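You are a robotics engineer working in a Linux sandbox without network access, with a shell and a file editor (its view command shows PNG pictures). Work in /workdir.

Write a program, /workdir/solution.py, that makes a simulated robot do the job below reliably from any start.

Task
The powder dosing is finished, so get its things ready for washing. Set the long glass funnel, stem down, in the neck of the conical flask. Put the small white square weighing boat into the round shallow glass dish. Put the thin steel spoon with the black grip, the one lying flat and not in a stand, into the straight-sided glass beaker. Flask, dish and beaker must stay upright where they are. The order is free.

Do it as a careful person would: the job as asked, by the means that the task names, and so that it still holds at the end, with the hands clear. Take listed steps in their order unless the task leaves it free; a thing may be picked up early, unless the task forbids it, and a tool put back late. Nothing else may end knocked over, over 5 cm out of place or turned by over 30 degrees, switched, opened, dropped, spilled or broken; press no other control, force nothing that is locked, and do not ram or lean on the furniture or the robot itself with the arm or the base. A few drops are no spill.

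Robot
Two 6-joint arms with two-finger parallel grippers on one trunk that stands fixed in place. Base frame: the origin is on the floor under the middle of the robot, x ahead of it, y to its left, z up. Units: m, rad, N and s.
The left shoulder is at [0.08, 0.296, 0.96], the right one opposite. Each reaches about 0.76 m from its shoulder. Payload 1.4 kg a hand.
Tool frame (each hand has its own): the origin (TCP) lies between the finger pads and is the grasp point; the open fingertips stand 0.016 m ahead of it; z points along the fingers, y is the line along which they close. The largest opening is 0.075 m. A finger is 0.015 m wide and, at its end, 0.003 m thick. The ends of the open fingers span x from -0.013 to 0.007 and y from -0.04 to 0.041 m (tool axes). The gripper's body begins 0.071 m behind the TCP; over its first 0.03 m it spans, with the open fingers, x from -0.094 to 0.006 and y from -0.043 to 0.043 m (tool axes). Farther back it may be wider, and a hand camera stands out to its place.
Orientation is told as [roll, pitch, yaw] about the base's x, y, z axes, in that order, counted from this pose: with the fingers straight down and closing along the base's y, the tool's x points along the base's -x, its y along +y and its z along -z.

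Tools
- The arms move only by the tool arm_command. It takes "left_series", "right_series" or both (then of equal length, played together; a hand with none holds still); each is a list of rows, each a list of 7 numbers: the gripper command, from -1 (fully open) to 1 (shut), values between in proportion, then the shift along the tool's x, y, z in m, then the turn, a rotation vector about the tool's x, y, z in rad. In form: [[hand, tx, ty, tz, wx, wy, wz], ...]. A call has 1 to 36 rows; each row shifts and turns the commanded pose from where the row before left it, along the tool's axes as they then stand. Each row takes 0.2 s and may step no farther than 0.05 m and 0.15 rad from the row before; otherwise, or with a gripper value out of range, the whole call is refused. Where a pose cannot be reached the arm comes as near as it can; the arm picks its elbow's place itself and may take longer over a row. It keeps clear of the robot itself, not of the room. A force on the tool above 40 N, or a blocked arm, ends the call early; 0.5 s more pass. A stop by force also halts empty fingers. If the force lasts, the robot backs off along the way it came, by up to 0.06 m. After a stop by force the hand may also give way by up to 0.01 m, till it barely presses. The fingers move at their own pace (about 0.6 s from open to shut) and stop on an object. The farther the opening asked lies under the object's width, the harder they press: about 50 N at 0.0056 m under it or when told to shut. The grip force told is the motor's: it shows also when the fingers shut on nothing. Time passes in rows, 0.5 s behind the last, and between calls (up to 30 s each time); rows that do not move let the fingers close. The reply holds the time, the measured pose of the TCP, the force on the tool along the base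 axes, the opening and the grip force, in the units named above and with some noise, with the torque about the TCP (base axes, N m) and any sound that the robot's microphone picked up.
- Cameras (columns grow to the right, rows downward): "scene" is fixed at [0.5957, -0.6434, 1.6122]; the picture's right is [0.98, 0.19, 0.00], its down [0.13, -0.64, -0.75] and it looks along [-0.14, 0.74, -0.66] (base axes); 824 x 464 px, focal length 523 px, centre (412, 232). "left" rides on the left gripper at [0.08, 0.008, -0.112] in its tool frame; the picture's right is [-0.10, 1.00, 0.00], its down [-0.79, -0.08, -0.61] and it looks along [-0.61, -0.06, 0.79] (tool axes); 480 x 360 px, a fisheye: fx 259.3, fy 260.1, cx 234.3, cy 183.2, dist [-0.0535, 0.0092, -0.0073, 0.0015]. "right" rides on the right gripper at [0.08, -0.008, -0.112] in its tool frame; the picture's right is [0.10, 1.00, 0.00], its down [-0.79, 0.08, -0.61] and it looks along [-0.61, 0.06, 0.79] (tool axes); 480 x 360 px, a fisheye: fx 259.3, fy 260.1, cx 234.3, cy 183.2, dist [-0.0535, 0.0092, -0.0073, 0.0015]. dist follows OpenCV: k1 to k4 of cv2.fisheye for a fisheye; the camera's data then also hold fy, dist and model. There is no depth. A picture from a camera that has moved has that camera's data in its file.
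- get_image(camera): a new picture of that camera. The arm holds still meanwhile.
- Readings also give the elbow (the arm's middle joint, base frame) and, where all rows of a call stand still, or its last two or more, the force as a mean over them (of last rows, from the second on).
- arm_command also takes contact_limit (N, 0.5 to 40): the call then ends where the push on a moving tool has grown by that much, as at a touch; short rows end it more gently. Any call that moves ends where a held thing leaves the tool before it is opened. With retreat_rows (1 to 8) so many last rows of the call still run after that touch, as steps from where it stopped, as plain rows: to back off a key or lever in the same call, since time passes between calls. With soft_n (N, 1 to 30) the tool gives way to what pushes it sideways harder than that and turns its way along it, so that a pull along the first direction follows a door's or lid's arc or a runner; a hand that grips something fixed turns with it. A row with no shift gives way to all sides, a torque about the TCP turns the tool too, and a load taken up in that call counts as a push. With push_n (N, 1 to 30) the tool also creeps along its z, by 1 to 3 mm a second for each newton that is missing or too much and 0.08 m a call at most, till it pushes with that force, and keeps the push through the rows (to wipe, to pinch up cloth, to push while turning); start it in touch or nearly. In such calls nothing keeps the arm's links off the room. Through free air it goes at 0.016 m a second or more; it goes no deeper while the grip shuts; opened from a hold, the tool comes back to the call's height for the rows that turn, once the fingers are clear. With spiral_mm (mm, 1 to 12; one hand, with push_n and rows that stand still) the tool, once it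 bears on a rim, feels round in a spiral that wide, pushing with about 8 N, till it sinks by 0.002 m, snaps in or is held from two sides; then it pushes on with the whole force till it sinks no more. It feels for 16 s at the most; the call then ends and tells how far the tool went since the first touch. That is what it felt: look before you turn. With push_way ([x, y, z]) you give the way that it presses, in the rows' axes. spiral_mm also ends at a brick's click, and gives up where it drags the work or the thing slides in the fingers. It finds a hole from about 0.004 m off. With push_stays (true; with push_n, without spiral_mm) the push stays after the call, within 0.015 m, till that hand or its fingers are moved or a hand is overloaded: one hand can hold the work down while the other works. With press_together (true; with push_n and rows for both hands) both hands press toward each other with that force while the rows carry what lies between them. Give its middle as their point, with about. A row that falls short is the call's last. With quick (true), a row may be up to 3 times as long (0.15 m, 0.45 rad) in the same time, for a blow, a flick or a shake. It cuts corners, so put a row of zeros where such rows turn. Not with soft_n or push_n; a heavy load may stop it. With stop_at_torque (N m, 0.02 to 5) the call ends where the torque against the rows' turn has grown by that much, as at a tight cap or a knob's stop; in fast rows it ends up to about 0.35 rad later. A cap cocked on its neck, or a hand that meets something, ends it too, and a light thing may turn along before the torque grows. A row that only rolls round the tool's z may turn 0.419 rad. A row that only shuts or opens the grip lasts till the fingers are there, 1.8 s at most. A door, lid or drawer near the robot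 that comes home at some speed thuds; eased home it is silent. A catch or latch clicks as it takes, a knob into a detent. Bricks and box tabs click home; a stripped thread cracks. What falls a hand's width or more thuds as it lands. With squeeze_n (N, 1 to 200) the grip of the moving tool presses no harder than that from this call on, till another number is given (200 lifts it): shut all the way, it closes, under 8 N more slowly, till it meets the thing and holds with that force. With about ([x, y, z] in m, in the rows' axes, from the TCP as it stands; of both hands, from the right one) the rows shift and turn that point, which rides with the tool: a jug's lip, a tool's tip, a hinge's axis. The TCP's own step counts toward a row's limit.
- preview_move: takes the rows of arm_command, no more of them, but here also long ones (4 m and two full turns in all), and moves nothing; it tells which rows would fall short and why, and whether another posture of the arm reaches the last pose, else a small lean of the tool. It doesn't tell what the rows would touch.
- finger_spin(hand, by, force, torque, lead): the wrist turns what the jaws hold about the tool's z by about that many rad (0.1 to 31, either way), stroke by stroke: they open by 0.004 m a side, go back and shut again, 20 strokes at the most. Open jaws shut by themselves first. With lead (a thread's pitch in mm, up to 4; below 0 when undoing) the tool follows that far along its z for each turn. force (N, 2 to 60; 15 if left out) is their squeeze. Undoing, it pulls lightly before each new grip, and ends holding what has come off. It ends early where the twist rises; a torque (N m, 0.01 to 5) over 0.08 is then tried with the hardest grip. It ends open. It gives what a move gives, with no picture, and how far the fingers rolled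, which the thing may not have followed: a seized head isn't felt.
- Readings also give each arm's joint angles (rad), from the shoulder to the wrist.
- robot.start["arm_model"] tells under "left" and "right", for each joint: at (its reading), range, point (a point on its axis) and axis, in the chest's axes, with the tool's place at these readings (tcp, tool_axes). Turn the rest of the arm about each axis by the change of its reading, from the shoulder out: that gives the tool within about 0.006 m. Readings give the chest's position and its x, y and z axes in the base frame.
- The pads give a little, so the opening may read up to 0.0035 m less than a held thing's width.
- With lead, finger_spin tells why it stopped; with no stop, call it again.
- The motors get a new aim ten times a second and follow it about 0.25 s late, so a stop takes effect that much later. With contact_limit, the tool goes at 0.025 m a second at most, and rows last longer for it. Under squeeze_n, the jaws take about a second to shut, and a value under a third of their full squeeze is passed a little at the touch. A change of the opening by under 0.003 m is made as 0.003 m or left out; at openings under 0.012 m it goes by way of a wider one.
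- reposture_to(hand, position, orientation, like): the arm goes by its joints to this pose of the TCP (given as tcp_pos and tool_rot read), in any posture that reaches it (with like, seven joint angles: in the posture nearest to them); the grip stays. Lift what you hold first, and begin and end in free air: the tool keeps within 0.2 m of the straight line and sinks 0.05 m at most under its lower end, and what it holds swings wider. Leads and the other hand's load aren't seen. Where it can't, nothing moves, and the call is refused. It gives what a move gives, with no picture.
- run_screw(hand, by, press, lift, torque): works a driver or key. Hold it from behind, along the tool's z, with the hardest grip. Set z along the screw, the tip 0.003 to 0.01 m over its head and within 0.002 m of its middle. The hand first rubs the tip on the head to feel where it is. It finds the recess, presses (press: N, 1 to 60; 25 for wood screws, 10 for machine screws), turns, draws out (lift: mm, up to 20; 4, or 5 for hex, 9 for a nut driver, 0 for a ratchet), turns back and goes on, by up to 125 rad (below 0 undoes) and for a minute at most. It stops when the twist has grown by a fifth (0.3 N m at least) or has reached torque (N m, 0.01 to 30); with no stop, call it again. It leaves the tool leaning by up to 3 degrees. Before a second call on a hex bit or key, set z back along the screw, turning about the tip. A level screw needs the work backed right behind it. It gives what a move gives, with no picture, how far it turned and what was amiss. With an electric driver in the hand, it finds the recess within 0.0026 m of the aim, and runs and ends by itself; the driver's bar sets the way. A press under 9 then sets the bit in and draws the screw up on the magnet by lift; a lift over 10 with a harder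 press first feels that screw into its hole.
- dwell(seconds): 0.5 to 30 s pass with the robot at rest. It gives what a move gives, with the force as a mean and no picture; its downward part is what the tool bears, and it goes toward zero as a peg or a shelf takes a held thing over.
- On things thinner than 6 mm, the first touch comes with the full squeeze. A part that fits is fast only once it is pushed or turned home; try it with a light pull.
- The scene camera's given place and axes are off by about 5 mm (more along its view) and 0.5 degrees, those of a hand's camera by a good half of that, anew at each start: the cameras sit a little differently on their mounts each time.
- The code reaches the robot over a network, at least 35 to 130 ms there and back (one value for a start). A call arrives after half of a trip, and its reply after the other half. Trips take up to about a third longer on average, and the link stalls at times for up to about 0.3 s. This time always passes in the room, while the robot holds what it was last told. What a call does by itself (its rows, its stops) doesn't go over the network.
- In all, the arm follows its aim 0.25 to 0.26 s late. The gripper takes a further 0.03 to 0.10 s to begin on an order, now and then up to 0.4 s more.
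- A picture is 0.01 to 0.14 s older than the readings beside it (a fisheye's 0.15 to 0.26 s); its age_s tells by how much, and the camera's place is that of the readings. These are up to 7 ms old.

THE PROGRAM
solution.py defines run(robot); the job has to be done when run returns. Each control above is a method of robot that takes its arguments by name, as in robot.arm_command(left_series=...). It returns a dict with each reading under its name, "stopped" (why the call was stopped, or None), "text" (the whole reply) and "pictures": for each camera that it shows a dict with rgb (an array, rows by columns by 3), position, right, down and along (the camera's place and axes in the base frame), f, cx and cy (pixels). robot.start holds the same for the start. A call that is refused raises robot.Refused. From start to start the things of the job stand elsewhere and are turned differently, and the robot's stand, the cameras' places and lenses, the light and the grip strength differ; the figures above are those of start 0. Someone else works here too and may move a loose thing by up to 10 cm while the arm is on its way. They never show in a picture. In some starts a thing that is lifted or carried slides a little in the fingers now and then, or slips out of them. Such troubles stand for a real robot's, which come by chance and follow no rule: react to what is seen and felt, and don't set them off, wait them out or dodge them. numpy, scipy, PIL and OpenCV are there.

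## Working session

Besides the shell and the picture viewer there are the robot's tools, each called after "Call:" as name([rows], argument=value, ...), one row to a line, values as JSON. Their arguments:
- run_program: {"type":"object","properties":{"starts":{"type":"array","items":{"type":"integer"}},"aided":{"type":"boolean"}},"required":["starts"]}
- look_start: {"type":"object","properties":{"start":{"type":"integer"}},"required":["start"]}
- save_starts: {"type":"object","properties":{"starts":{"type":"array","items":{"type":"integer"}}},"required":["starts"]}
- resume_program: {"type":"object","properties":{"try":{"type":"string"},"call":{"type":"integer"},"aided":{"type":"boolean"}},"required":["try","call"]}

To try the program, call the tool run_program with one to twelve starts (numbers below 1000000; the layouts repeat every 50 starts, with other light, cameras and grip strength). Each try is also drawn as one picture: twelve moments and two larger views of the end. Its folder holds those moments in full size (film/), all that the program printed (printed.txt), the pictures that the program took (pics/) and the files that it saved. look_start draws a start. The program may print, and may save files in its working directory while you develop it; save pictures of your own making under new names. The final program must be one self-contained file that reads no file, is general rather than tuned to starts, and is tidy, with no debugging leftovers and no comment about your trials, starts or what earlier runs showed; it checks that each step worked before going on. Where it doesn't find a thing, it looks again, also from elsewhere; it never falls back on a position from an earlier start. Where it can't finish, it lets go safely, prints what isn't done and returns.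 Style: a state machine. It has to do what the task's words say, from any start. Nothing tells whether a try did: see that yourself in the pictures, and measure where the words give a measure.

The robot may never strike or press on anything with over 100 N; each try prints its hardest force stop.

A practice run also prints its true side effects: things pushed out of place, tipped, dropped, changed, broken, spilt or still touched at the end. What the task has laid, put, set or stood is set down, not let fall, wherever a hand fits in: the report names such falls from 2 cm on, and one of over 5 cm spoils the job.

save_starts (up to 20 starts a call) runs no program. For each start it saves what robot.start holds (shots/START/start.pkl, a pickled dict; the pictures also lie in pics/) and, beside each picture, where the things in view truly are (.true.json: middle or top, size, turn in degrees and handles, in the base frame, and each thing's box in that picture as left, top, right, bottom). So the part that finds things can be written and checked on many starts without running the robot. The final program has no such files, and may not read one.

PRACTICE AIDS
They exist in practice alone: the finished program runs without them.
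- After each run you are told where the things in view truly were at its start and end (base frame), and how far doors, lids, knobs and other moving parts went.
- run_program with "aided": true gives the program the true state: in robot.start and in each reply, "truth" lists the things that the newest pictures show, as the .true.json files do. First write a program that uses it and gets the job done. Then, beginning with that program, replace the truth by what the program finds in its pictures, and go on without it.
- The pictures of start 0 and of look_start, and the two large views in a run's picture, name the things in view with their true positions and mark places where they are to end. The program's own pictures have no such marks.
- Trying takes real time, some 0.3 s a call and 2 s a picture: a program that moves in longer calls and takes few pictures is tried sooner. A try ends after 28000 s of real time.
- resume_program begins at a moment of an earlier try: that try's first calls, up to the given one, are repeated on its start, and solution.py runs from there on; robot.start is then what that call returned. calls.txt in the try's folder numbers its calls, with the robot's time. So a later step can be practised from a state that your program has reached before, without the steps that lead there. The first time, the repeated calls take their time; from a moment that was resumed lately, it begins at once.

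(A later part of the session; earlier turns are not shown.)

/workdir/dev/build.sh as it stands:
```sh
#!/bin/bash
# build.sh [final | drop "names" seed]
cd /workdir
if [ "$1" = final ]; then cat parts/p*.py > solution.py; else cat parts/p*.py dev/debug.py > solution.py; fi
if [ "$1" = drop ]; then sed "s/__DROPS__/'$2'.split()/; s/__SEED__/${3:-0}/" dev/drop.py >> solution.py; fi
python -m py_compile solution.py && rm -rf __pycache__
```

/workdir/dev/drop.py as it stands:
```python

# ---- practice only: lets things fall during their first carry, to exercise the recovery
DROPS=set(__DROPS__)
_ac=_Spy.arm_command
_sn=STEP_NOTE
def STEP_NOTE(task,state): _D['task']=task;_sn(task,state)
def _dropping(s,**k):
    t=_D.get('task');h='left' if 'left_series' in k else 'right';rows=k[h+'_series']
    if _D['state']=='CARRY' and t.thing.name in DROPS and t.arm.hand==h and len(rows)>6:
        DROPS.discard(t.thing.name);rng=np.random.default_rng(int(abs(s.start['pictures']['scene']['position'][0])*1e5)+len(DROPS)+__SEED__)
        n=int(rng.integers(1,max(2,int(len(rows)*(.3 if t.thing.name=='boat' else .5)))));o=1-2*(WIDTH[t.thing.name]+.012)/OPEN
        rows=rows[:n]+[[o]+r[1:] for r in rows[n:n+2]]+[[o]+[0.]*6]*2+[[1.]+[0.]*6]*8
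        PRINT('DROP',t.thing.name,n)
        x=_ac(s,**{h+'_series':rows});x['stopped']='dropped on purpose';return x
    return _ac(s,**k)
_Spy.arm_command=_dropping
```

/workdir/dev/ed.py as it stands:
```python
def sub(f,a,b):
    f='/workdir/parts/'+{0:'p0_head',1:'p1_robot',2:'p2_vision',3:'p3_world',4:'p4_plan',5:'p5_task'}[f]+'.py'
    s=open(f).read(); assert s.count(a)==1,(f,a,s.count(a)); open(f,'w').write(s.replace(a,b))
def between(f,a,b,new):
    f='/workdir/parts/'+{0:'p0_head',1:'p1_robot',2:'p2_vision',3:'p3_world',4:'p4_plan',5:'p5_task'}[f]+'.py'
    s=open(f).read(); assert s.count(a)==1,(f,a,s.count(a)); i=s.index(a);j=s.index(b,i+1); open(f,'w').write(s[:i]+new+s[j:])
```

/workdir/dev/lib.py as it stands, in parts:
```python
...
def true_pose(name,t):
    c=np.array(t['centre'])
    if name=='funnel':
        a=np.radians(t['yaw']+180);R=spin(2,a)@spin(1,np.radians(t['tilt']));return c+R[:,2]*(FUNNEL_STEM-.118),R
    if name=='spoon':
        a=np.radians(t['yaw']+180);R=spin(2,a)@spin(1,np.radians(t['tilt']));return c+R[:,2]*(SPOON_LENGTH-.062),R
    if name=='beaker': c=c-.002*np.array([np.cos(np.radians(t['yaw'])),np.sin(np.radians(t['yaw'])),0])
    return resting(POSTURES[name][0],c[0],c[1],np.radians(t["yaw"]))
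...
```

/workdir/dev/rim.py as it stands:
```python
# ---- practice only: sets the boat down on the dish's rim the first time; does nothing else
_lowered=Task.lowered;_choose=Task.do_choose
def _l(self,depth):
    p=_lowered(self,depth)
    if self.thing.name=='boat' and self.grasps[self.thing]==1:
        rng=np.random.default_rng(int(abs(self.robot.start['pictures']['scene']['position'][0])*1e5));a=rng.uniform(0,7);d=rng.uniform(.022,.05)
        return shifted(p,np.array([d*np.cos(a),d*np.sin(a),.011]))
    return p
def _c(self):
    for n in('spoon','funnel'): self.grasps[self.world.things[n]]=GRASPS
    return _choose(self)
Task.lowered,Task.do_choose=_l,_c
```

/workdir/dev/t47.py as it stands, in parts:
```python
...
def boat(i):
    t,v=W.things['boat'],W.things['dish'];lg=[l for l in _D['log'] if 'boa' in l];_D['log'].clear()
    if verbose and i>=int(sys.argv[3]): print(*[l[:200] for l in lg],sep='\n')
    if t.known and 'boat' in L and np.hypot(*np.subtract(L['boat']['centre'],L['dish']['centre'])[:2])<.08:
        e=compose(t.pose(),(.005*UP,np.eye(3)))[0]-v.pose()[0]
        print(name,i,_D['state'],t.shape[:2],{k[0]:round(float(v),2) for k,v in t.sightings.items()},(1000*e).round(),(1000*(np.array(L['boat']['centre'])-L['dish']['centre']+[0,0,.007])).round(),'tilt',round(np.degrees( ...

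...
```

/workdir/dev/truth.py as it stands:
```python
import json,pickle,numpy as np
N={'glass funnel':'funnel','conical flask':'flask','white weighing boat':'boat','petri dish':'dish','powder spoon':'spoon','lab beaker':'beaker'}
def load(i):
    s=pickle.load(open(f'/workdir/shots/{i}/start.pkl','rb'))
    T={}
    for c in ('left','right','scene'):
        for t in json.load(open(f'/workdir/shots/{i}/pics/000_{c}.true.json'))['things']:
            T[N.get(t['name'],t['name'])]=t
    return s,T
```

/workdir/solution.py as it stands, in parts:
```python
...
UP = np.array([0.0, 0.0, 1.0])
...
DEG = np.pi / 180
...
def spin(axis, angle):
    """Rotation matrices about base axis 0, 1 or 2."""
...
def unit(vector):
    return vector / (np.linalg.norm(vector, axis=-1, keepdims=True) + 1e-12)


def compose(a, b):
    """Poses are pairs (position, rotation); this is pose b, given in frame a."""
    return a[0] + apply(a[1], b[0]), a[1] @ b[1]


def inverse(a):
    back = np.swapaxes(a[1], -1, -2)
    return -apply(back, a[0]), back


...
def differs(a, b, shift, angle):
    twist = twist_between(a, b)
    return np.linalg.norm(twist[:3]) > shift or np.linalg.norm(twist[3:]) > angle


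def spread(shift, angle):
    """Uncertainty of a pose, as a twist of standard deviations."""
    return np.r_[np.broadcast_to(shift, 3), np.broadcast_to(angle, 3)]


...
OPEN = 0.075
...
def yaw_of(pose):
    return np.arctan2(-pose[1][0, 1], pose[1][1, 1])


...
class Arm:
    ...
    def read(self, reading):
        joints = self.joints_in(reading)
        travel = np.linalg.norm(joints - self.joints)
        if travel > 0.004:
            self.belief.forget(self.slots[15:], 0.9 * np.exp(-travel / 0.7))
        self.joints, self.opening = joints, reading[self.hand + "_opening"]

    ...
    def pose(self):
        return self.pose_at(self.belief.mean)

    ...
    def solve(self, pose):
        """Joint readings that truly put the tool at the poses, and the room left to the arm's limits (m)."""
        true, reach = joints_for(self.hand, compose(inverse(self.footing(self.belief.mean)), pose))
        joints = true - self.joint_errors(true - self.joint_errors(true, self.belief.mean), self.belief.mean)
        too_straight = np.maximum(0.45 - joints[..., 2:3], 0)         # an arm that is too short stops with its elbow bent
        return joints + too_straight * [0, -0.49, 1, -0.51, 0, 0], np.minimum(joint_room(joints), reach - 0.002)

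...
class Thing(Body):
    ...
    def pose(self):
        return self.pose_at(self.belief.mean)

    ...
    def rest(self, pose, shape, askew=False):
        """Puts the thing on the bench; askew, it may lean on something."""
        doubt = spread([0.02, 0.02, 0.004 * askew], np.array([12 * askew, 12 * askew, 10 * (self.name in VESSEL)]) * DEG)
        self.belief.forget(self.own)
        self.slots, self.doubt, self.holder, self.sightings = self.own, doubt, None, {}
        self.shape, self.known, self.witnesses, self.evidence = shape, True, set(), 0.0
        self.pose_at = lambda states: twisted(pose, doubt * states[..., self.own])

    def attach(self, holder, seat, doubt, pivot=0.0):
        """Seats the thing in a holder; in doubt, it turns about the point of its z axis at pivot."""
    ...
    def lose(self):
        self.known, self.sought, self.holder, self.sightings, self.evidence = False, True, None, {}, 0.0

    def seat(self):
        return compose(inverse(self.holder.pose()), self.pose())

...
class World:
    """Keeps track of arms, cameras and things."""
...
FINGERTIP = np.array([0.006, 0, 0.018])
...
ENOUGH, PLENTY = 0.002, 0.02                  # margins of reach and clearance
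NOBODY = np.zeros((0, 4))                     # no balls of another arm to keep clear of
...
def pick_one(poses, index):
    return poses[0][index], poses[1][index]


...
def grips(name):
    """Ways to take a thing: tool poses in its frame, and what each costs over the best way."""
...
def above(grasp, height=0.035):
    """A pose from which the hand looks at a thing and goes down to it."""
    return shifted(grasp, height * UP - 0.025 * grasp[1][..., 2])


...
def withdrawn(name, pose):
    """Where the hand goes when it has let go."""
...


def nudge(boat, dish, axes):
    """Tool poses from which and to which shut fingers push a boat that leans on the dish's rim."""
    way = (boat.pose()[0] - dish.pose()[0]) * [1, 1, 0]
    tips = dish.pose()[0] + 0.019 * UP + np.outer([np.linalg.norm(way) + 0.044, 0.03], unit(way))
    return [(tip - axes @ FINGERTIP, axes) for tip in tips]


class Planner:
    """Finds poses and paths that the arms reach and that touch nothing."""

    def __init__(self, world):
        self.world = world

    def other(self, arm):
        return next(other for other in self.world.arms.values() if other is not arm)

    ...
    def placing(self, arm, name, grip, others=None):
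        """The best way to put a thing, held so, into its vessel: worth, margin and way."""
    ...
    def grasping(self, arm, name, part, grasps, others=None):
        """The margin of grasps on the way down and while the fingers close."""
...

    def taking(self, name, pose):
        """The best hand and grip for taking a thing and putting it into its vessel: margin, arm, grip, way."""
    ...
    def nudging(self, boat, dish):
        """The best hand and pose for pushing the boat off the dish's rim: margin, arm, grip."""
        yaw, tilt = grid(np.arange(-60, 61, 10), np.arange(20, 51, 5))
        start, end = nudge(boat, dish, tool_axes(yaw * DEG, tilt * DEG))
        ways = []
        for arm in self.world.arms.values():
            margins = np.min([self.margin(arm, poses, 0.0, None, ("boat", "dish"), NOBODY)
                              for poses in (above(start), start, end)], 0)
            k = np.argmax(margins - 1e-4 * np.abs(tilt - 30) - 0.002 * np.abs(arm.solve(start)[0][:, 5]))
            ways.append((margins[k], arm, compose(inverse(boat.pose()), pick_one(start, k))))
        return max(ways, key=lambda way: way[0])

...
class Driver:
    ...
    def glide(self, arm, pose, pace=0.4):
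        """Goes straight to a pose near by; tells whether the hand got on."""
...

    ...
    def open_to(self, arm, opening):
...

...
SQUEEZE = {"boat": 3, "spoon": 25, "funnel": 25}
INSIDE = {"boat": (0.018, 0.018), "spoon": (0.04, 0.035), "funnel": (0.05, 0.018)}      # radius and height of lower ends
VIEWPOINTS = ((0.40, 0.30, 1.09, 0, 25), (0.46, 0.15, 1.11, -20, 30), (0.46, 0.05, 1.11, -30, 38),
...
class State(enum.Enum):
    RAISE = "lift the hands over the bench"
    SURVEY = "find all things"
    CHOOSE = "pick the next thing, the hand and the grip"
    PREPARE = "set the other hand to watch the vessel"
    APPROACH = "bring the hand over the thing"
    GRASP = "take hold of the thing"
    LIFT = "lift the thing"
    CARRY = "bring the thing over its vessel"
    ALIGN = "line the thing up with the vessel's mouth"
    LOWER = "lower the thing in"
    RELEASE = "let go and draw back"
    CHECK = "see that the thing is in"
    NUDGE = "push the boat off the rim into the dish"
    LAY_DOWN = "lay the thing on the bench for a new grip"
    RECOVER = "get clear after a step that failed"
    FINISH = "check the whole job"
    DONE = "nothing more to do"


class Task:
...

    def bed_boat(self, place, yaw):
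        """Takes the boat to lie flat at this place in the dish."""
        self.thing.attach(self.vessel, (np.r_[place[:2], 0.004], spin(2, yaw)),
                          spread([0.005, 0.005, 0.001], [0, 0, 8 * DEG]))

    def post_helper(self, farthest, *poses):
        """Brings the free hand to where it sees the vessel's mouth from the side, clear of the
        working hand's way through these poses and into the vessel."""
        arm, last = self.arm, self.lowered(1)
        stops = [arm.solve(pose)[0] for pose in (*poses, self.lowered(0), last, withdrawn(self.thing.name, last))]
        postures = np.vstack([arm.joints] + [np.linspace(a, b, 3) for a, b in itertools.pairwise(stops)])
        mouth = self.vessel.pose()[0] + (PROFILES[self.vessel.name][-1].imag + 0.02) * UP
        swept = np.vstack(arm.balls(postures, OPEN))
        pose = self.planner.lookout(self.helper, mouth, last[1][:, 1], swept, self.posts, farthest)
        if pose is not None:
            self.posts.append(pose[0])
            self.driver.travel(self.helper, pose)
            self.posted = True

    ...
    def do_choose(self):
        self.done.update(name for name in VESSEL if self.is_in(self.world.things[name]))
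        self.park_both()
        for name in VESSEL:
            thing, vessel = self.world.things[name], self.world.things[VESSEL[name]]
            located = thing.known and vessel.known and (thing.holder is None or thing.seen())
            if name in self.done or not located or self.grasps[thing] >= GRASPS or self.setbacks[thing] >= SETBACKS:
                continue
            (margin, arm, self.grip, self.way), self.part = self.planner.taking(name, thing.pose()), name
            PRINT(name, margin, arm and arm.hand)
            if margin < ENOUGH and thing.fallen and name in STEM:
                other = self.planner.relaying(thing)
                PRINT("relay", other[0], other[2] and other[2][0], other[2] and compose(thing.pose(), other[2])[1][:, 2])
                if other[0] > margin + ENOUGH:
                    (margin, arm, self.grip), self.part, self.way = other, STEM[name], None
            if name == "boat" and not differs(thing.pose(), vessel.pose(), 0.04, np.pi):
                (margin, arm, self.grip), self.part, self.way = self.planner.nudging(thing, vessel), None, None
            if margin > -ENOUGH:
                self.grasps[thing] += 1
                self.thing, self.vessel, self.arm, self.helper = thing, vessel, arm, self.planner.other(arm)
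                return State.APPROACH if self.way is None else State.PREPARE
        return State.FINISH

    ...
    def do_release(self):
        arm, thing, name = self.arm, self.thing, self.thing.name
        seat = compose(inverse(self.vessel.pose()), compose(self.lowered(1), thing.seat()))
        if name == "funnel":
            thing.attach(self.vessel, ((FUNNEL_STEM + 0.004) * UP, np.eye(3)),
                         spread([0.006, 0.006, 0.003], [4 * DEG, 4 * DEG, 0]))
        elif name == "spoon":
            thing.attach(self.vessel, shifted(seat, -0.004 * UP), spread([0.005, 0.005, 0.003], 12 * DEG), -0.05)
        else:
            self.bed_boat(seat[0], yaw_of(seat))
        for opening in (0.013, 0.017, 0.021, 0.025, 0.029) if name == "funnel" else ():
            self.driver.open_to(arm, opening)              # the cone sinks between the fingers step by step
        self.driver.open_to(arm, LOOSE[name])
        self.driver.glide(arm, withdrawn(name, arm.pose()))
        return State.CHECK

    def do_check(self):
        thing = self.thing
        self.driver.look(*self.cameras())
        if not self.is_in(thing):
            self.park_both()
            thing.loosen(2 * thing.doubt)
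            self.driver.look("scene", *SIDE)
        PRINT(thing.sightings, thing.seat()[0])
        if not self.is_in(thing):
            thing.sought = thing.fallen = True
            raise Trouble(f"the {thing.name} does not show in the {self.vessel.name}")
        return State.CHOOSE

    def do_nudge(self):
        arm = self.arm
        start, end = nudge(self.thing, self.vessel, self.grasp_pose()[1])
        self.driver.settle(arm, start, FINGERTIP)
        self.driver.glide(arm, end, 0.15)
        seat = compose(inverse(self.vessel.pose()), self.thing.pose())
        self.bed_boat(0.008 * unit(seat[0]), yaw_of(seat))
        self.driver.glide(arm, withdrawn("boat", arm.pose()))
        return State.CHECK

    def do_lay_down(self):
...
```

```bash
cd /workdir/dev; for s in 2 9 21; do echo "#### $s"; grep -n "== CHECK" ../runs/020_start$s/log.txt | head -1; L=$(grep -n "== CHECK" ../runs/020_start$s/log.txt | head -1 | cut -d: -f1); sed -n "$L,$((L+62))p" ../runs/020_start$s/log.txt | cut -c1-170; done
```

```text
#### 2
51:== CHECK call 33
== CHECK call 33
v16 scene bea .53 fun .53 fla .55 dis .49 boa .38 |
v17 left fun .49(.6) fla .40 dis .49 boa .40 |
   l 15 d272.5 t 58.8 o 0.0536 0.0 z 1.1202 short 3 273 
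   l 2 d0.0 t 60.0 o 0.0744 0.0 z 1.1199
v18 scene bea .53 fun .53 fla .56 dis .54 boa .39 |
v19 left bea .26,.24 fun .49 fla .36(.8) dis .42 spo .54 boa .48 |
v20 right bea .39 fun .47 fla .33 dis .22,.00? spo .52 boa .37 |
{'scene': np.float64(0.170255905511811), 'left': np.float64(0.2645800524934383), 'right': np.float64(0.14778215223097116)} [ 0.0153 -0.0095  0.0106]
TROUBLE the boat does not show in the dish
== RECOVER call 40
== SURVEY call 40
v21 scene bea .52 fun .53 fla .56 dis .55 boa .46 |
v22 left bea .25,.26 fun .48 fla .35(.8) dis .42 spo .54 boa .51 |
v23 right bea .38 fun .46 fla .32 dis .22,.00? spo .53 boa .40 |
== CHOOSE call 43
== FINISH call 43
v24 scene bea .52 fun .54 fla .56 dis .54 boa .43 |
v25 left bea .25 fun .48 fla .35(.8) dis .38,.39 spo .54 boa .50 |
v26 right bea .37 fun .45 fla .33 dis .23,.00? spo .52 boa .37 |
cpu 20 MB 425
#### 9
47:== CHECK call 30
== CHECK call 30
v16 scene bea .51 fun .45 fla .53 dis .59 spo .58 boa .31(.9),.22 |
v17 left bea .25 fun .42(.9) fla .40(.5) dis .45 spo .55 boa .53 |
   l 15 d257.5 t 53.6 o 0.0542 0.1 z 1.1181 short 4 254 
   l 2 d0.0 t 54.9 o 0.0749 0.1 z 1.1176
v18 scene bea .51 fun .47 fla .53 dis .60 spo .58 boa .32,.25 |
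v19 left fun .47 fla .27,.26 dis .44 spo .52(.8) boa .49 |
v20 right bea .49 fun .52 fla .45(.7) dis .53 spo .56 boa .21,.20 |
{'left': np.float64(0.2739304461942257), 'scene': np.float64(0.030328083989501348), 'right': np.float64(-0.022493438320209946)} [-0.055   0.0347  0.0046]
TROUBLE the boat does not show in the dish
== RECOVER call 37
== SURVEY call 37
v21 scene bea .51 fun .46 fla .53 dis .61 spo .58 boa .31,.30 |
v22 left fun .45 fla .28,.27 dis .45 spo .52(.8) boa .49 |
v23 right bea .49 fun .52 fla .45(.7) dis .51 spo .56 boa .27,.31 |
== CHOOSE call 40
boat 0.019 left
== PREPARE call 40
v24 scene bea .51 fun .47 fla .53 dis .61 spo .58 boa .35 |
== APPROACH call 41
   l 13 d237.0 t 64.2 o 0.0749 0.1 z 1.023 short 4 226 
v25 scene bea .51 fun .46 fla .53 dis .61 spo .58 boa .15,.16 |
v26 left bea .24,.25 fun .48 fla .42(.5) dis .47 spo .57 boa .47 |
   l 2 d0.0 t 67.2 o 0.0689 0.1 z 1.0214
   l 5 d46.2 t 68.8 o 0.0689 0.1 z 0.9731 short 1 48 
v27 scene bea .51 fun .46 fla .53 dis .58 spo .58 boa .09,.10 |
v28 left bea .32 fun .38 fla .24(.3),.25(.3) dis .42 spo .52 boa .34 |
== GRASP call 48
   l 7 d31.0 t 72.8 o 0.0689 0.0 z 0.9475 short 1 28  miss [-1.  -0.4  1.4 -0.3 -0.5 -0.1]
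v29 left bea .27(.8),.28(.8),.04gain,.23? fun .36 dis .35,.20? spo .52 boa .18,.19 |
v30 left bea .28(.8),.03gain,.23? fun .36 dis .35,.22? spo .52 boa .18 |
v31 scene bea .51 fun .46 fla .53 dis .58 spo .58 boa .21(.7) |
v32 left bea .25(.8),.26(.8),.05gain fun .35 dis .35 spo .52 boa .20,.19 |
TROUBLE the boat is not between the fingers
== RECOVER call 53
   l 2 d0.0 t 78.0 o 0.0689 0.0 z 0.9472
   l 10 d64.6 t 80.7 o 0.0689 0.0 z 0.9986 short 0 55  miss [ 0.1 -0.2  0.8 -0.4 -0.3  0.1]
   l 13 d229.8 t 84.0 o 0.0689 0.1 z 1.1161 short 2 225 
   l 2 d0.0 t 85.2 o 0.0749 0.1 z 1.1166
== SURVEY call 57
v33 scene bea .52 fun .46 fla .53 dis .60 spo .58 boa .15,.14 |
v34 left fun .46 fla .25 dis .45 spo .53(.8) boa .47 |
v35 right bea .49 fun .53 fla .45(.7) dis .52 spo .55 boa .41 |
== CHOOSE call 60
boat 0.0177 left
== PREPARE call 60
v36 scene bea .51 fun .46 fla .53 dis .61 spo .58 boa .14 |
== APPROACH call 61
   l 13 d235.2 t 92.3 o 0.0749 0.1 z 1.0238 short 2 223 
v37 scene bea .51 fun .45 fla .53 dis .61 spo .58 boa .13,.11 |
v38 left bea .25,.24 fun .48 fla .44(.5) dis .47 spo .55 boa .45 |
   l 2 d0.0 t 95.5 o 0.0689 0.1 z 1.0219
   l 5 d50.0 t 97.1 o 0.0689 0.0 z 0.9739 short 2 48 
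v39 scene bea .51 fun .46 fla .53 dis .58 spo .58 boa .12,.11 |
v40 left bea .30,.29 fun .40 fla .29(.3) dis .41 spo .54 boa .37 |
== GRASP call 68
   l 7 d29.3 t 101.0 o 0.0689 0.1 z 0.945 short 1 30  miss [-0.8 -0.6  0.  -0.5 -0.  -0. ]
v41 left bea .26(.8),.01gain,.23? fun .35 dis .36,.25? spo .51 boa .17,.15 |
v42 left bea .26(.8),.01gain,.22? fun .34,.33?,.23? dis .35,.17? spo .50 boa .17,.15 |
v43 scene bea .51 fun .45 fla .53 dis .58 spo .58 boa .13(.6) |
v44 left bea .28(.8),-.01gain fun .35 dis .32 spo .51 boa .24,.14 |
TROUBLE the boat is not between the fingers
== RECOVER call 73
#### 21
55:== CHECK call 37
== CHECK call 37
v16 scene bea .51 fun .45 fla .56 dis .61(.8) spo .56 boa -.08(.1),-.14(.4) |
v17 left bea .31(.4),.23(.3) fun .54(.8) fla .37 dis .57 boa .17,.18 |
   l 16 d283.2 t 64.0 o 0.054 0.1 z 1.1284 short 2 282 
   l 2 d0.0 t 65.2 o 0.075 0.1 z 1.1279
v18 scene bea .51 fun .48 fla .55 dis .57 spo .55 boa .20,.22 |
v19 left bea .26,.24,.08gain fun .52 fla .32 dis .50 spo .58 boa .18,.14 |
v20 right bea .39 fun .52 fla .56(.5) dis .35,.36 spo .51 boa .35 |
{'right': np.float64(0.12940944881889768), 'scene': np.float64(-0.004448818897637791), 'left': np.float64(-0.08269685039370078)} [ 0.0423 -0.0495  0.0044]
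TROUBLE the boat does not show in the dish
== RECOVER call 44
== SURVEY call 44
v21 scene bea .52 fun .48 fla .55 dis .57 spo .54 boa .21 |
v22 left bea .23,.04gain fun .51 fla .32 dis .50 spo .58 boa .19 |
v23 right bea .37 fun .51 fla .55(.5) dis .32 spo .50 boa .32,.31 |
== CHOOSE call 47
boat -0.0003 left
== PREPARE call 47
v24 scene bea .51 fun .48 fla .55 dis .57 spo .54 boa .25,.42 |
== APPROACH call 48
   l 16 d280.6 t 75.2 o 0.075 0.0 z 1.0528 short 4 279 
v25 scene bea .52 fun .47 fla .56 dis .58(.7) spo .55 |
v26 left bea .30,.27 fun .55(.8) fla .40 dis .58(.4) boa .21 |
v27 scene bea .52 fun .47 fla .56 dis .59(.7) spo .55 |
v28 left bea .28,.27 fun .54(.8) fla .34 dis .59(.4) boa .23 |
   l 2 d0.0 t 79.5 o 0.071 0.1 z 1.0547
   l 14 d60.3 t 82.9 o 0.071 0.0 z 1.0009 short 4 55 
v29 scene bea .51 fun .48 fla .56 dis .62(.6) spo .55 |
v30 left bea .37(.8) fun .44(.8) fla .23,.22 dis .55 boa .10 |
v31 scene bea .51 fun .48 fla .56 dis .62(.6) spo .55 |
v32 left bea .39(.8) fun .42(.8) fla .24 dis .55 boa .13,.12 |
TROUBLE the boat is not there
== RECOVER call 59
   l 16 d295.9 t 89.9 o 0.071 0.0 z 1.1313 short 3 293 
   l 2 d0.0 t 91.0 o 0.075 0.1 z 1.1311
== SURVEY call 61
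v33 scene bea .51 fun .48 fla .56 dis .57 spo .55 boa .19?,.43F,.58TAKEN,.50 |
v34 left bea .26,.24 fun .52 fla .30,.31 dis .50 spo .58 boa .26?,.25?,.43 |
v35 right bea .34 fun .52 fla .56(.5) dis .36 spo .49 boa .16?,.29?,.17?,.39 |
== CHOOSE call 64
boat -inf None
== FINISH call 64
v36 scene bea .52 fun .48 fla .56 dis .57 spo .55 boa .48 |
v37 left bea .24 fun .51 fla .31 dis .45 spo .59 boa .38 |
v38 right bea .37 fun .52 fla .55(.5) dis .36,.37 spo .47 boa .39 |
cpu 31 MB 426
```

```bash
cd /workdir/dev; cat > e_.py <<'EOF'
from ed import *
sub(5,'"boat": (0.018, 0.018)','"boat": (0.0155, 0.013)')
sub(5,'''            self.bed_boat(seat[0], yaw_of(seat))
''','''            thing.attach(self.vessel, (np.r_[seat[0][:2], 0.004], spin(2, yaw_of(seat))),
                         spread([0.005, 0.005, 0.001], [0, 0, 6 * DEG]))
''')
between(5,"    def bed_boat(","    def post_helper(","")
sub(5,'''        seat = compose(inverse(self.vessel.pose()), self.thing.pose())
        self.bed_boat(0.008 * unit(seat[0]), yaw_of(seat))
        self.driver.glide(arm, withdrawn("boat", arm.pose()))
        return State.CHECK
''','''        self.thing.lose()
        self.driver.glide(arm, above(arm.pose(), 0.06))
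        self.driver.open_to(arm, OPEN)
        return State.SURVEY
''')
sub(5,'''            if name == "boat" and not differs(thing.pose(), vessel.pose(), 0.04, np.pi):''',
'''            if name == "boat" and not differs(thing.pose(), vessel.pose(), 0.06 if margin > ENOUGH else 0.072, np.pi):''')
sub(5,'''            thing.sought = thing.fallen = True
            raise''','''            thing.sought = thing.fallen = True
            if thing.name == "boat":
                thing.lose()
            raise''')
sub(5,'"push the boat off the rim into the dish"','"push the boat off the dish\'s rim"')
between(4,"def nudge(","class Planner",'''def nudge(boat, dish, axes):
    """Tool poses from which and to which shut fingers push a boat off the dish's rim, to the nearer side."""
    way = (boat.pose()[0] - dish.pose()[0]) * [1, 1, 0]
    out = np.linalg.norm(way)
    radii = (out + 0.044, 0.03) if out < 0.043 else (out - 0.044, 0.058)
    return [(dish.pose()[0] + 0.019 * UP + radius * unit(way) - axes @ FINGERTIP, axes) for radius in radii]


''')
EOF
python e_.py; ./build.sh; cat rim.py >> ../solution.py; python smoke.py 4
```

```text
Could not see that the thing is in: the boat does not show in the dish
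The boat is in the dish.
NOT DONE: the spoon has not been seen in the beaker.
NOT DONE: the funnel has not been seen in the flask.
4 t 57 elbow 0.96 real 4
```

Call:
run_program(starts=[2,9,21,25,11,36], aided=true)

```text
start 2: the program ran to its end; ended at 187 s after 105 calls; force stops 0; side effects: none; picture: runs/021_start2/film.png
truly, at the start (base frame, m): glass funnel middle [0.495, 0.05, 0.934], turned 180.0 degrees; conical flask middle [0.692, 0.004, 0.982], turned 153.0 degrees; white weighing boat middle [0.46, 0.15, 0.915], turned 159.0 degrees; petri dish middle [0.538, 0.296, 0.917], turned -113.0 degrees; powder spoon middle [0.46, -0.15, 0.924], turned -179.0 degrees; lab beaker middle [0.587, -0.273, 0.957], turned 167.0 degrees; balance power key middle [0.677, 0.295, 0.959], slid to -0.0 (shut 0.0, open 0.002); balance front door middle [0.642, 0.47, 1.099], slid to 0.0 (shut 0.0, open 0.16)
truly, at the end (base frame, m): glass funnel middle [0.495, 0.056, 0.934], turned 124.0 degrees; conical flask middle [0.692, 0.004, 0.982], turned 153.0 degrees; white weighing boat middle [0.543, 0.292, 0.919], turned 176.0 degrees; petri dish middle [0.538, 0.296, 0.917], turned -113.0 degrees; powder spoon middle [0.46, -0.15, 0.924], turned -179.0 degrees; lab beaker middle [0.587, -0.273, 0.957], turned 167.0 degrees; balance front door middle [0.642, 0.47, 1.099], slid to 0.0 (shut 0.0, open 0.16); acrylic cabinet door middle [0.708, -0.332, 1.163], turned to 0.0 degrees (shut 0.0, open 100.0)
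truly, parts that move: balance power key slides from 0 (shut) to 2 (open) mm: -0 at the start, -0 to -0 on the way, -0 at the end; balance front door slides from 0 (shut) to 160 (open) mm: 0 at the start, 0 to 0 on the way, 0 at the end; acrylic cabinet door turns from 0 (shut) to 100 (open) degrees: 0 at the start, 0 to 0 on the way, 0 at the end; weighing pan slides from 0 (shut) to 3 (open) mm: 0 at the start, 0 to 0 on the way, 0 at the end; balance tare key slides from 0 (shut) to 2 (open) mm: -0 at the start, -0 to -0 on the way, -0 at the end; balance calibrate key slides from 0 (shut) to 2 (open) mm: -0 at the start, -0 to -0 on the way, -0 at the end; balance far door slides from 0 (shut) to 160 (open) mm: 0 at the start, 0 to 0 on the way, 0 at the end; balance print key slides from 0 (shut) to 2 (open) mm: -0 at the start, -0 to -0 on the way, -0 at the end
Could not see that the thing is in: the boat does not show in the dish
The boat is in the dish.
NOT DONE: the spoon has not been seen in the beaker.
NOT DONE: the funnel has not been seen in the flask.

start 9: the program ran to its end; ended at 74 s after 51 calls; force stops 0; side effects: none; picture: runs/021_start9/film.png
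truly, at the start (base frame, m): glass funnel middle [0.495, -0.05, 0.934], turned 180.0 degrees; conical flask middle [0.519, -0.162, 0.982], turned -112.0 degrees; white weighing boat middle [0.531, 0.244, 0.915], turned 82.0 degrees; petri dish middle [0.456, 0.059, 0.917], turned -176.0 degrees; powder spoon middle [0.46, -0.25, 0.924], turned -179.0 degrees; lab beaker middle [0.497, -0.342, 0.957], turned 35.0 degrees; balance front door middle [0.642, 0.37, 1.099], slid to 0.0 (shut 0.0, open 0.16); balance power key middle [0.677, 0.195, 0.959], slid to -0.0 (shut 0.0, open 0.002); analytical balance cord middle [0.578, 0.602, 0.919]; balance tare key middle [0.717, 0.195, 0.959], slid to -0.0 (shut 0.0, open 0.002); analytical balance middle [0.737, 0.342, 1.072], turned -90.0 degrees; glass vial middle [0.737, 0.378, 1.034], turned -90.0 degrees; weighing pan middle [0.737, 0.379, 0.998], slid to 0.0 (shut 0.0, open 0.003)
truly, at the end (base frame, m): glass funnel middle [0.495, -0.05, 0.934], turned 180.0 degrees; conical flask middle [0.519, -0.162, 0.982], turned -112.0 degrees; white weighing boat middle [0.456, 0.058, 0.919], turned 60.0 degrees; petri dish middle [0.456, 0.059, 0.917], turned -176.0 degrees; powder spoon middle [0.46, -0.25, 0.924], turned -179.0 degrees; lab beaker middle [0.497, -0.342, 0.957], turned 35.0 degrees; balance front door middle [0.642, 0.37, 1.099], slid to 0.0 (shut 0.0, open 0.16); balance power key middle [0.677, 0.195, 0.959], slid to -0.0 (shut 0.0, open 0.002); acrylic cabinet door middle [0.708, -0.432, 1.163], turned to 0.0 degrees (shut 0.0, open 100.0)
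truly, parts that move: balance front door slides from 0 (shut) to 160 (open) mm: 0 at the start, 0 to 0 on the way, 0 at the end; balance power key slides from 0 (shut) to 2 (open) mm: -0 at the start, -0 to -0 on the way, -0 at the end; balance tare key slides from 0 (shut) to 2 (open) mm: -0 at the start, -0 to -0 on the way, -0 at the end; weighing pan slides from 0 (shut) to 3 (open) mm: 0 at the start, 0 to 0 on the way, 0 at the end; acrylic cabinet door turns from 0 (shut) to 100 (open) degrees: 0 at the start, 0 to 0 on the way, 0 at the end; balance calibrate key slides from 0 (shut) to 2 (open) mm: -0 at the start, -0 to -0 on the way, -0 at the end; balance print key slides from 0 (shut) to 2 (open) mm: -0 at the start, -0 to -0 on the way, -0 at the end; balance far door slides from 0 (shut) to 160 (open) mm: 0 at the start, 0 to 0 on the way, 0 at the end
The boat is in the dish.
NOT DONE: the spoon has not been seen in the beaker.
NOT DONE: the funnel has not been seen in the flask.

start 21: the program ran to its end; ended at 347 s after 167 calls; force stops 0; side effects: none; picture: runs/021_start21/film.png
truly, at the start (base frame, m): glass funnel middle [0.545, 0.0, 0.934], turned 180.0 degrees; conical flask middle [0.646, -0.113, 0.982], turned -15.0 degrees; white weighing boat middle [0.498, 0.102, 0.915], turned -134.0 degrees; petri dish middle [0.552, 0.262, 0.917], turned 115.0 degrees; powder spoon middle [0.51, -0.2, 0.924], turned -179.0 degrees; lab beaker middle [0.678, -0.284, 0.957], turned -155.0 degrees; balance power key middle [0.727, 0.245, 0.959], slid to -0.0 (shut 0.0, open 0.002)
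truly, at the end (base frame, m): glass funnel middle [0.545, 0.006, 0.934], turned 124.0 degrees; conical flask middle [0.646, -0.113, 0.982], turned -15.0 degrees; white weighing boat middle [0.585, 0.2, 0.915], turned -74.0 degrees; petri dish middle [0.552, 0.262, 0.917], turned 114.0 degrees; powder spoon middle [0.51, -0.2, 0.924], turned -179.0 degrees; lab beaker middle [0.678, -0.284, 0.957], turned -155.0 degrees; balance front door middle [0.692, 0.42, 1.099], slid to 0.0 (shut 0.0, open 0.16)
truly, parts that move: balance power key slides from 0 (shut) to 2 (open) mm: -0 at the start, -0 to -0 on the way, -0 at the end; balance front door slides from 0 (shut) to 160 (open) mm: 0 at the start, 0 to 0 on the way, 0 at the end; balance tare key slides from 0 (shut) to 2 (open) mm: -0 at the start, -0 to -0 on the way, -0 at the end; balance calibrate key slides from 0 (shut) to 2 (open) mm: -0 at the start, -0 to -0 on the way, -0 at the end; balance print key slides from 0 (shut) to 2 (open) mm: -0 at the start, -0 to -0 on the way, -0 at the end; weighing pan slides from 0 (shut) to 3 (open) mm: 0 at the start, 0 to 0 on the way, 0 at the end; balance far door slides from 0 (shut) to 160 (open) mm: 0 at the start, 0 to 0 on the way, 0 at the end
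Could not see that the thing is in: the boat does not show in the dish
NOT DONE: the boat has not been seen in the dish.
NOT DONE: the spoon has not been seen in the beaker.
NOT DONE: the funnel has not been seen in the flask.

start 25: the program ran to its end; ended at 358 s after 193 calls; force stops 0; side effects: none; picture: runs/021_start25/film.png
truly, at the start (base frame, m): glass funnel middle [0.545, 0.1, 0.934], turned 180.0 degrees; conical flask middle [0.695, -0.013, 0.982], turned 89.0 degrees; white weighing boat middle [0.569, 0.343, 0.915], turned -175.0 degrees; petri dish middle [0.49, 0.232, 0.917], turned -100.0 degrees; powder spoon middle [0.51, -0.1, 0.924], turned -179.0 degrees; lab beaker middle [0.522, -0.197, 0.957], turned 101.0 degrees; balance power key middle [0.727, 0.345, 0.959], slid to -0.0 (shut 0.0, open 0.002)
truly, at the end (base frame, m): glass funnel middle [0.545, 0.1, 0.934], turned 180.0 degrees; conical flask middle [0.695, -0.013, 0.982], turned 89.0 degrees; white weighing boat middle [0.487, 0.301, 0.915], turned -174.0 degrees; petri dish middle [0.49, 0.232, 0.917], turned -100.0 degrees; powder spoon middle [0.51, -0.1, 0.924], turned -179.0 degrees; lab beaker middle [0.522, -0.197, 0.957], turned 101.0 degrees
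truly, parts that move: balance power key slides from 0 (shut) to 2 (open) mm: -0 at the start, -0 to -0 on the way, -0 at the end; balance front door slides from 0 (shut) to 160 (open) mm: 0 at the start, 0 to 0 on the way, 0 at the end; weighing pan slides from 0 (shut) to 3 (open) mm: 0 at the start, 0 to 0 on the way, 0 at the end; balance far door slides from 0 (shut) to 160 (open) mm: 0 at the start, 0 to 0 on the way, 0 at the end; balance tare key slides from 0 (shut) to 2 (open) mm: -0 at the start, -0 to -0 on the way, -0 at the end
Could not see that the thing is in: the boat does not show in the dish
NOT DONE: the boat has not been seen in the dish.
NOT DONE: the spoon has not been seen in the beaker.
NOT DONE: the funnel has not been seen in the flask.

start 11: the program ran to its end; ended at 362 s after 182 calls; force stops 0; side effects: none; picture: runs/021_start11/film.png
truly, at the start (base frame, m): glass funnel middle [0.545, -0.1, 0.934], turned 180.0 degrees; conical flask middle [0.791, -0.152, 0.982], turned 141.0 degrees; white weighing boat middle [0.474, 0.245, 0.915], turned -82.0 degrees; petri dish middle [0.494, 0.106, 0.917], turned -126.0 degrees; powder spoon middle [0.51, -0.3, 0.924], turned -179.0 degrees; lab beaker middle [0.669, -0.414, 0.957], turned -37.0 degrees; balance power key middle [0.727, 0.145, 0.959], slid to -0.0 (shut 0.0, open 0.002)
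truly, at the end (base frame, m): glass funnel middle [0.545, -0.1, 0.934], turned 180.0 degrees; conical flask middle [0.791, -0.152, 0.982], turned 141.0 degrees; white weighing boat middle [0.478, 0.112, 0.922], turned -111.0 degrees; petri dish middle [0.494, 0.106, 0.917], turned -126.0 degrees; powder spoon middle [0.51, -0.3, 0.924], turned -179.0 degrees; lab beaker middle [0.669, -0.414, 0.957], turned -37.0 degrees; balance front door middle [0.692, 0.32, 1.099], slid to 0.0 (shut 0.0, open 0.16)
truly, parts that move: balance power key slides from 0 (shut) to 2 (open) mm: -0 at the start, -0 to -0 on the way, -0 at the end; balance front door slides from 0 (shut) to 160 (open) mm: 0 at the start, 0 to 0 on the way, 0 at the end; balance tare key slides from 0 (shut) to 2 (open) mm: -0 at the start, -0 to -0 on the way, -0 at the end; weighing pan slides from 0 (shut) to 3 (open) mm: 0 at the start, 0 to 0 on the way, 0 at the end; balance calibrate key slides from 0 (shut) to 2 (open) mm: -0 at the start, -0 to -0 on the way, -0 at the end; balance print key slides from 0 (shut) to 2 (open) mm: -0 at the start, -0 to -0 on the way, -0 at the end
Could not see that the thing is in: the boat does not show in the dish
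NOT DONE: the boat has not been seen in the dish.
NOT DONE: the spoon has not been seen in the beaker.
NOT DONE: the funnel has not been seen in the flask.

start 36: the program ran to its end; ended at 148 s after 88 calls; force stops 0; side effects: none; picture: runs/021_start36/film.png
truly, at the start (base frame, m): glass funnel middle [0.545, 0.0, 0.934], turned 180.0 degrees; conical flask middle [0.613, -0.108, 0.982], turned -105.0 degrees; white weighing boat middle [0.497, 0.119, 0.915], turned 77.0 degrees; petri dish middle [0.621, 0.124, 0.917], turned -24.0 degrees; powder spoon middle [0.51, -0.2, 0.924], turned -179.0 degrees; lab beaker middle [0.625, -0.327, 0.957], turned -101.0 degrees; balance power key middle [0.727, 0.245, 0.959], slid to -0.0 (shut 0.0, open 0.002)
truly, at the end (base frame, m): glass funnel middle [0.545, 0.006, 0.934], turned 124.0 degrees; conical flask middle [0.613, -0.108, 0.982], turned -105.0 degrees; white weighing boat middle [0.614, 0.127, 0.919], turned 74.0 degrees; petri dish middle [0.621, 0.124, 0.917], turned -24.0 degrees; powder spoon middle [0.51, -0.2, 0.924], turned -179.0 degrees; lab beaker middle [0.625, -0.327, 0.957], turned -101.0 degrees; balance front door middle [0.692, 0.42, 1.099], slid to 0.0 (shut 0.0, open 0.16)
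truly, parts that move: balance power key slides from 0 (shut) to 2 (open) mm: -0 at the start, -0 to -0 on the way, -0 at the end; balance front door slides from 0 (shut) to 160 (open) mm: 0 at the start, 0 to 0 on the way, 0 at the end; balance tare key slides from 0 (shut) to 2 (open) mm: -0 at the start, -0 to -0 on the way, -0 at the end; balance calibrate key slides from 0 (shut) to 2 (open) mm: -0 at the start, -0 to -0 on the way, -0 at the end; balance print key slides from 0 (shut) to 2 (open) mm: -0 at the start, -0 to -0 on the way, -0 at the end; weighing pan slides from 0 (shut) to 3 (open) mm: 0 at the start, 0 to 0 on the way, 0 at the end; balance far door slides from 0 (shut) to 160 (open) mm: 0 at the start, 0 to 0 on the way, 0 at the end
Could not see that the thing is in: the boat does not show in the dish
The boat is in the dish.
NOT DONE: the spoon has not been seen in the beaker.
NOT DONE: the funnel has not been seen in the flask.
```

```bash
cd /workdir/dev; for s in 21 25 11; do echo "#### $s"; L=$(grep -n "== CHECK" ../runs/021_start$s/log.txt | head -1 | cut -d: -f1); sed -n "$L,\$p" ../runs/021_start$s/log.txt | sed -E 's/ (bea|fun|fla|spo) [-.0-9,()?FTAKENgaiRCL]+//g' | grep -v "^   [lr] " | cut -c1-130 | head -64; done
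```

```text
#### 21
== CHECK call 35
v16 scene dis .61(.8) boa -.13(.4) |
v17 left dis .59(.8) boa .17 |
v18 scene dis .59 boa .24,.23 |
v19 leftn dis .51 boa .22,.18 |
v20 right dis .34 boa .32,.30 |
{'scene': np.float64(0.009494750656167977), 'left': np.float64(-0.04316272965879264), 'right': np.float64(0.08347769028871396)} [ 
TROUBLE the boat does not show in the dish
== RECOVER call 42
== SURVEY call 42
v21 scene dis .59 boa .17?,.42F,.19?,.60TAKEN,.53 |
v22 left dis .53 boa .27?,.23?,.21?,.45 |
v23 right dis .37 boa .18?,.35F,.37 |
== CHOOSE call 45
boat -inf None
== APPROACH call 45
v24 scene dis .60(.6) |
v25 left dis .60(.8) boa .49 |
v26 scene dis .64(.6) |
v27 left dis .56 boa .38 |
== NUDGE call 52
   settled [-2.7  0.5 -2.8]
== SURVEY call 58
v28 scene dis .61(.9) boa .16?,.18?,.09?,.52(.4) |
v29 left dis .63(.7) boa .52F,.32?,.15?,.71TAKEN,.54 |
v30 right dis .45 boa .15?,.31?,.08?,.34 |
== CHOOSE call 61
boat -0.0018 left
== APPROACH call 62
v31 scene dis .62(.8) |
v32 left dis .58 boa .57 |
== NUDGE call 66
   settled [ 0.7  0.  -0.4]
== SURVEY call 71
v33 scene dis .60 boa .13?,.17?,.12?,.50(.5) |
v34 left dis .62(.8) boa .48F,.31?,.13?,.74TAKEN,.55 |
v35 right dis .47 boa .16?,.34F,.14?,.38 |
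== CHOOSE call 74
boat -0.0022 left
== APPROACH call 75
v36 scene dis .63(.7) |
v37 left dis .60 boa .51 |
== NUDGE call 79
   settled [-0.4 -0.1  0.7]
== SURVEY call 83
v38 scene dis .61 boa .17?,.14?,.11?,.50(.4) |
v39 left dis .62(.8) boa .52F,.32?,.14?,.72TAKEN,.55 |
v40 right dis .44 boa .13?,.31?,.14?,.33 |
== CHOOSE call 86
boat -0.0014 left
== APPROACH call 87
v41 scene dis .63(.7) |
v42 left dis .60 boa .53 |
== NUDGE call 91
   settled [-0.7 -0.5 -2.8]
== SURVEY call 97
v43 scene dis .60 boa .16?,.14?,.11?,.52(.4) |
v44 left dis .61(.8) boa .52F,.33?,.13?,.80TAKEN,.56 |
v45 right dis .48 boa .11?,.34?,.17?,.38 |
== CHOOSE call 100
boat -0.0017 left
== APPROACH call 101
v46 scene dis .62(.8) |
v47 left dis .59 boa .54 |
#### 25
== CHECK call 30
v14 scene dis .62 boa .55 |
v15 left dis .55 boa .23,.24 |
v16 scene dis .65 boa .51 |
v17 left dis .58 boa .23,.24 |
v18 right dis .28 boa .12(.6),-.02(.6) |
{'scene': np.float64(0.2942716535433072), 'left': np.float64(0.01605643044619423), 'right': np.float64(-0.24418447694038245)} [-0.
TROUBLE the boat does not show in the dish
== RECOVER call 37
== SURVEY call 37
v19 scene dis .65 boa .53F,.47F,.12?,.56TAKEN,.56 |
v20 left dis .58 boa .19?,.31?,.15?,.36 |
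v21 right dis .31 boa .14?,.31?,.21?,.01(.6) |
== CHOOSE call 40
boat 0.0059 left
== APPROACH call 40
v22 scene dis .64 boa .53 |
v23 left dis .60 boa .44 |
v24 scene dis .61(.9) boa .54 |
v25 left dis .57 boa .42 |
== NUDGE call 47
   settled [-0.3  0.7 -1.1]
== SURVEY call 52
v26 scene dis .64 boa .59F,.44F,.14?,.82TAKEN,.60 |
v27 left dis .63 boa .39F,.17?,.12?,.55 |
v28 right dis .34 boa .15?,.25?,.23?,.32(.5) |
== CHOOSE call 55
boat -0.0028 left
== APPROACH call 56
v29 scene dis .66 boa .60 |
v30 left dis .63 boa .62 |
v31 scene dis .62(.9) boa .60 |
v32 left dis .59 boa .52 |
== NUDGE call 63
   settled [1.3 0.5 0.4]
== SURVEY call 69
v33 scene dis .64 boa .56F,.43F,.14?,.81TAKEN,.59 |
v34 left dis .64 boa .36F,.19?,.13?,.58 |
v35 right dis .36 boa .14?,.26?,.20?,.29(.5) |
== CHOOSE call 72
boat -0.0027 left
== APPROACH call 73
v36 scene dis .66 boa .60 |
v37 left dis .63 boa .60 |
v38 scene dis .62(.9) boa .59 |
v39 left dis .62 boa .52 |
== NUDGE call 80
   settled [-0.1 -0.4 -1.1]
== SURVEY call 85
v40 scene dis .64 boa .58F,.45F,.12?,.77TAKEN,.60 |
v41 left dis .63 boa .41F,.16?,.10?,.56 |
v42 right dis .33 boa .22?,.30?,.20?,.27(.5) |
== CHOOSE call 88
boat -0.0027 left
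== APPROACH call 89
v43 scene dis .66 boa .60 |
v44 left dis .63 boa .61 |
v45 scene dis .62(.8) boa .59 |
v46 left dis .61 boa .54 |
== NUDGE call 96
   settled [ 0.  -0.9  1.2]
== SURVEY call 102
v47 scene dis .64 boa .58F,.43F,.17?,.79TAKEN,.60 |
v48 left dis .63 boa .36F,.25?,.14?,.56 |
#### 11
== CHECK call 32
v14 scene dis .48(.9) boa .58(.7) |
v15 left dis .46 boa .08,.22 |
v16 scene dis .45 boa .57 |
v17 left dis .51 boa .32 |
v18 right dis .34 boa .12,.11 |
{'scene': np.float64(0.35365485564304466), 'left': np.float64(0.10070209973753283), 'right': np.float64(-0.11337270341207349)} [-0
TROUBLE the boat does not show in the dish
== RECOVER call 39
== SURVEY call 39
v19 scene dis .45 boa .42F,.27?,.59F,.57 |
v20 left dis .49 boa .12?,.13?,.25?,.25 |
v21 right dis .36 boa .27?,.36F,.33?,.56TAKEN,.46 |
== CHOOSE call 42
boat 0.0142 right
== APPROACH call 42
v22 scene dis .47 boa .57 |
v23 left dis .48 boa .56 |
v24 scene dis .46 boa .57 |
v25 left dis .48 boa .56 |
v26 scene dis .46 boa .54 |
v27 left dis .44(.9) boa .46 |
== NUDGE call 51
   settled [-0.6 -0.1  0.1]
== SURVEY call 55
v28 scene dis .50 boa .22?,.26?,.56F,.55 |
v29 left dis .56 boa .23?,.13?,.48F,.77TAKEN,.58 |
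v30 right dis .45 boa .19?,.11?,.40F,.36 |
== CHOOSE call 58
boat 0.0029 right
== APPROACH call 59
v31 scene dis .54 boa .56 |
v32 left dis .56 boa .58 |
v33 scene dis .53 boa .55 |
v34 left dis .52(.9) boa .44 |
== NUDGE call 66
   settled [-1.1  0.   0. ]
== SURVEY call 70
v35 scene dis .51(.9) boa .19?,.26?,.56F,.56(.9) |
v36 left dis .57 boa .24?,.10?,.48F,.76TAKEN,.58 |
v37 right dis .36 boa .16?,.21?,.29?,.31 |
== CHOOSE call 73
boat 0.0024 right
== APPROACH call 74
v38 scene dis .54 boa .56 |
v39 left dis .56 boa .57 |
v40 scene dis .53 boa .55 |
v41 left dis .52 boa .45 |
== NUDGE call 81
   settled [-0.4  0.6 -0.9]
== SURVEY call 85
v42 scene dis .51(.9) boa .21?,.22?,.56F,.55(.9) |
v43 left dis .57 boa .19?,.11?,.47F,.69TAKEN,.58 |
v44 right dis .42 boa .16?,.11?,.32?,.37 |
== CHOOSE call 88
boat 0.0027 right
== APPROACH call 89
v45 scene dis .54 boa .56 |
v46 left dis .55 boa .55 |
v47 scene dis .53 boa .55 |
v48 left dis .53 boa .42 |
== NUDGE call 96
   settled [-1.  -0.5 -0.1]
== SURVEY call 100
```

```bash
cd /workdir/dev; cat > e_.py <<'EOF'
from ed import *
between(4,"def nudge(","class Planner",'''def nudge(boat, dish, axes):
    """Tool poses from which and to which a fingertip in the boat draws it off the dish's rim, to the nearer side."""
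    way = (boat.pose()[0] - dish.pose()[0]) * [1, 1, 0]
    out = np.linalg.norm(way)
    radii, height = ((out - 0.01, -0.016), 0.008) if out < 0.043 else ((out + 0.01, 0.11), 0.004)
    return [(dish.pose()[0] + height * UP + radius * unit(way) - axes @ FINGERTIP, axes) for radius in radii]


''')
sub(4,"for pushing the boat off","for drawing the boat off")
sub(5,'"push the boat off the dish\'s rim"','"draw the boat off the dish\'s rim"')
EOF
python e_.py; ./build.sh; cat > t49.py <<'EOF'
import sys,os,numpy as np
from truth import load
import lib
G={};exec(compile(open('/workdir/solution.py').read(),'sol','exec'),G);globals().update({k:v for k,v in G.items() if not k.startswith('__')})
start,T=load(25)
class R: pass
R.start=start;W=World(R);P=Planner(W)
for n,t in W.things.items(): t.rest(lib.true_pose(n,T[n]),n)
b=W.things['boat'];b.rest((np.array([.487,.301,.91]),spin(2,np.radians(-174))),'boat')
ways,costs=grips('boat');g=compose(b.pose(),ways)
for arm in W.arms.values():
    print(arm.hand,(1000*P.grasping(arm,'boat','boat',g,NOBODY)).round().reshape(-1,4).T,(1000*arm.solve(g)[1]).round().reshape(-1,4).T)
    for k in range(4): print(k,P.placing(arm,'boat',pick_one(ways,8+k),NOBODY))
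print(P.taking('boat',b.pose())[:2],P.nudging(b,W.things['dish'])[:2])
EOF
python t49.py
```

```text
left [[-149. -150. -150. -151. -152. -153. -154. -154. -155.]
 [  -6.   -6.   -7.   -9.  -11.  -14.  -19.  -24.  -31.]
 [  -3.   -3.   -3.   -3.   -3.   -3.   -2.   -2.   -2.]
 [ -24.  -30.  -36.  -44.  -53.  -65.  -81.  -97. -104.]] [[-148. -149. -150. -151. -152. -152. -153. -154. -155.]
 [  34.   34.   33.   32.   29.   27.   23.   18.   12.]
 [  91.  109.  126.  144.  162.  164.  150.  137.  124.]
 [  19.   15.   10.    4.   -3.  -11.  -19.  -30.  -41.]]
0 (np.float64(0.02), np.float64(0.02), array([-0.1568,  0.    ,  0.    ]))
1 (np.float64(0.02), np.float64(0.02), array([-0.1568,  0.    ,  0.    ]))
2 (np.float64(0.02), np.float64(0.02), array([-0.1568,  0.    ,  0.    ]))
3 (np.float64(0.02), np.float64(0.02), array([-0.1568,  0.    ,  0.    ]))
right [[-285. -297. -309. -321. -332. -343. -354. -364. -374.]
 [-289. -303. -316. -329. -341. -353. -365. -376. -386.]
 [-223. -210. -197. -184. -171. -158. -144. -131. -118.]
 [-218. -203. -189. -174. -159. -144. -129. -114.  -99.]] [[-262. -273. -285. -296. -307. -318. -329. -339. -349.]
 [-265. -278. -291. -303. -315. -327. -338. -349. -360.]
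 [-208. -196. -184. -172. -160. -148. -136. -124. -112.]
 [-204. -191. -177. -163. -149. -136. -122. -108.  -95.]]
0 (np.float64(-0.4129479312101155), np.float64(-0.09548698280252887), array([ 0.891 , -0.0873,  1.    ]))
1 (np.float64(-0.4129479312101155), np.float64(-0.09548698280252887), array([ 0.891 , -0.0873,  1.    ]))
2 (np.float64(-0.4129479312101155), np.float64(-0.09548698280252887), array([ 0.891 , -0.0873,  1.    ]))
3 (np.float64(-0.4129479312101155), np.float64(-0.09548698280252887), array([ 0.891 , -0.0873,  1.    ]))
(np.float64(-0.0025622520042159662), <Arm object at 0x7fd02ce35d30>) (np.float64(0.02), <Arm object at 0x7fd02ce35d30>)
```

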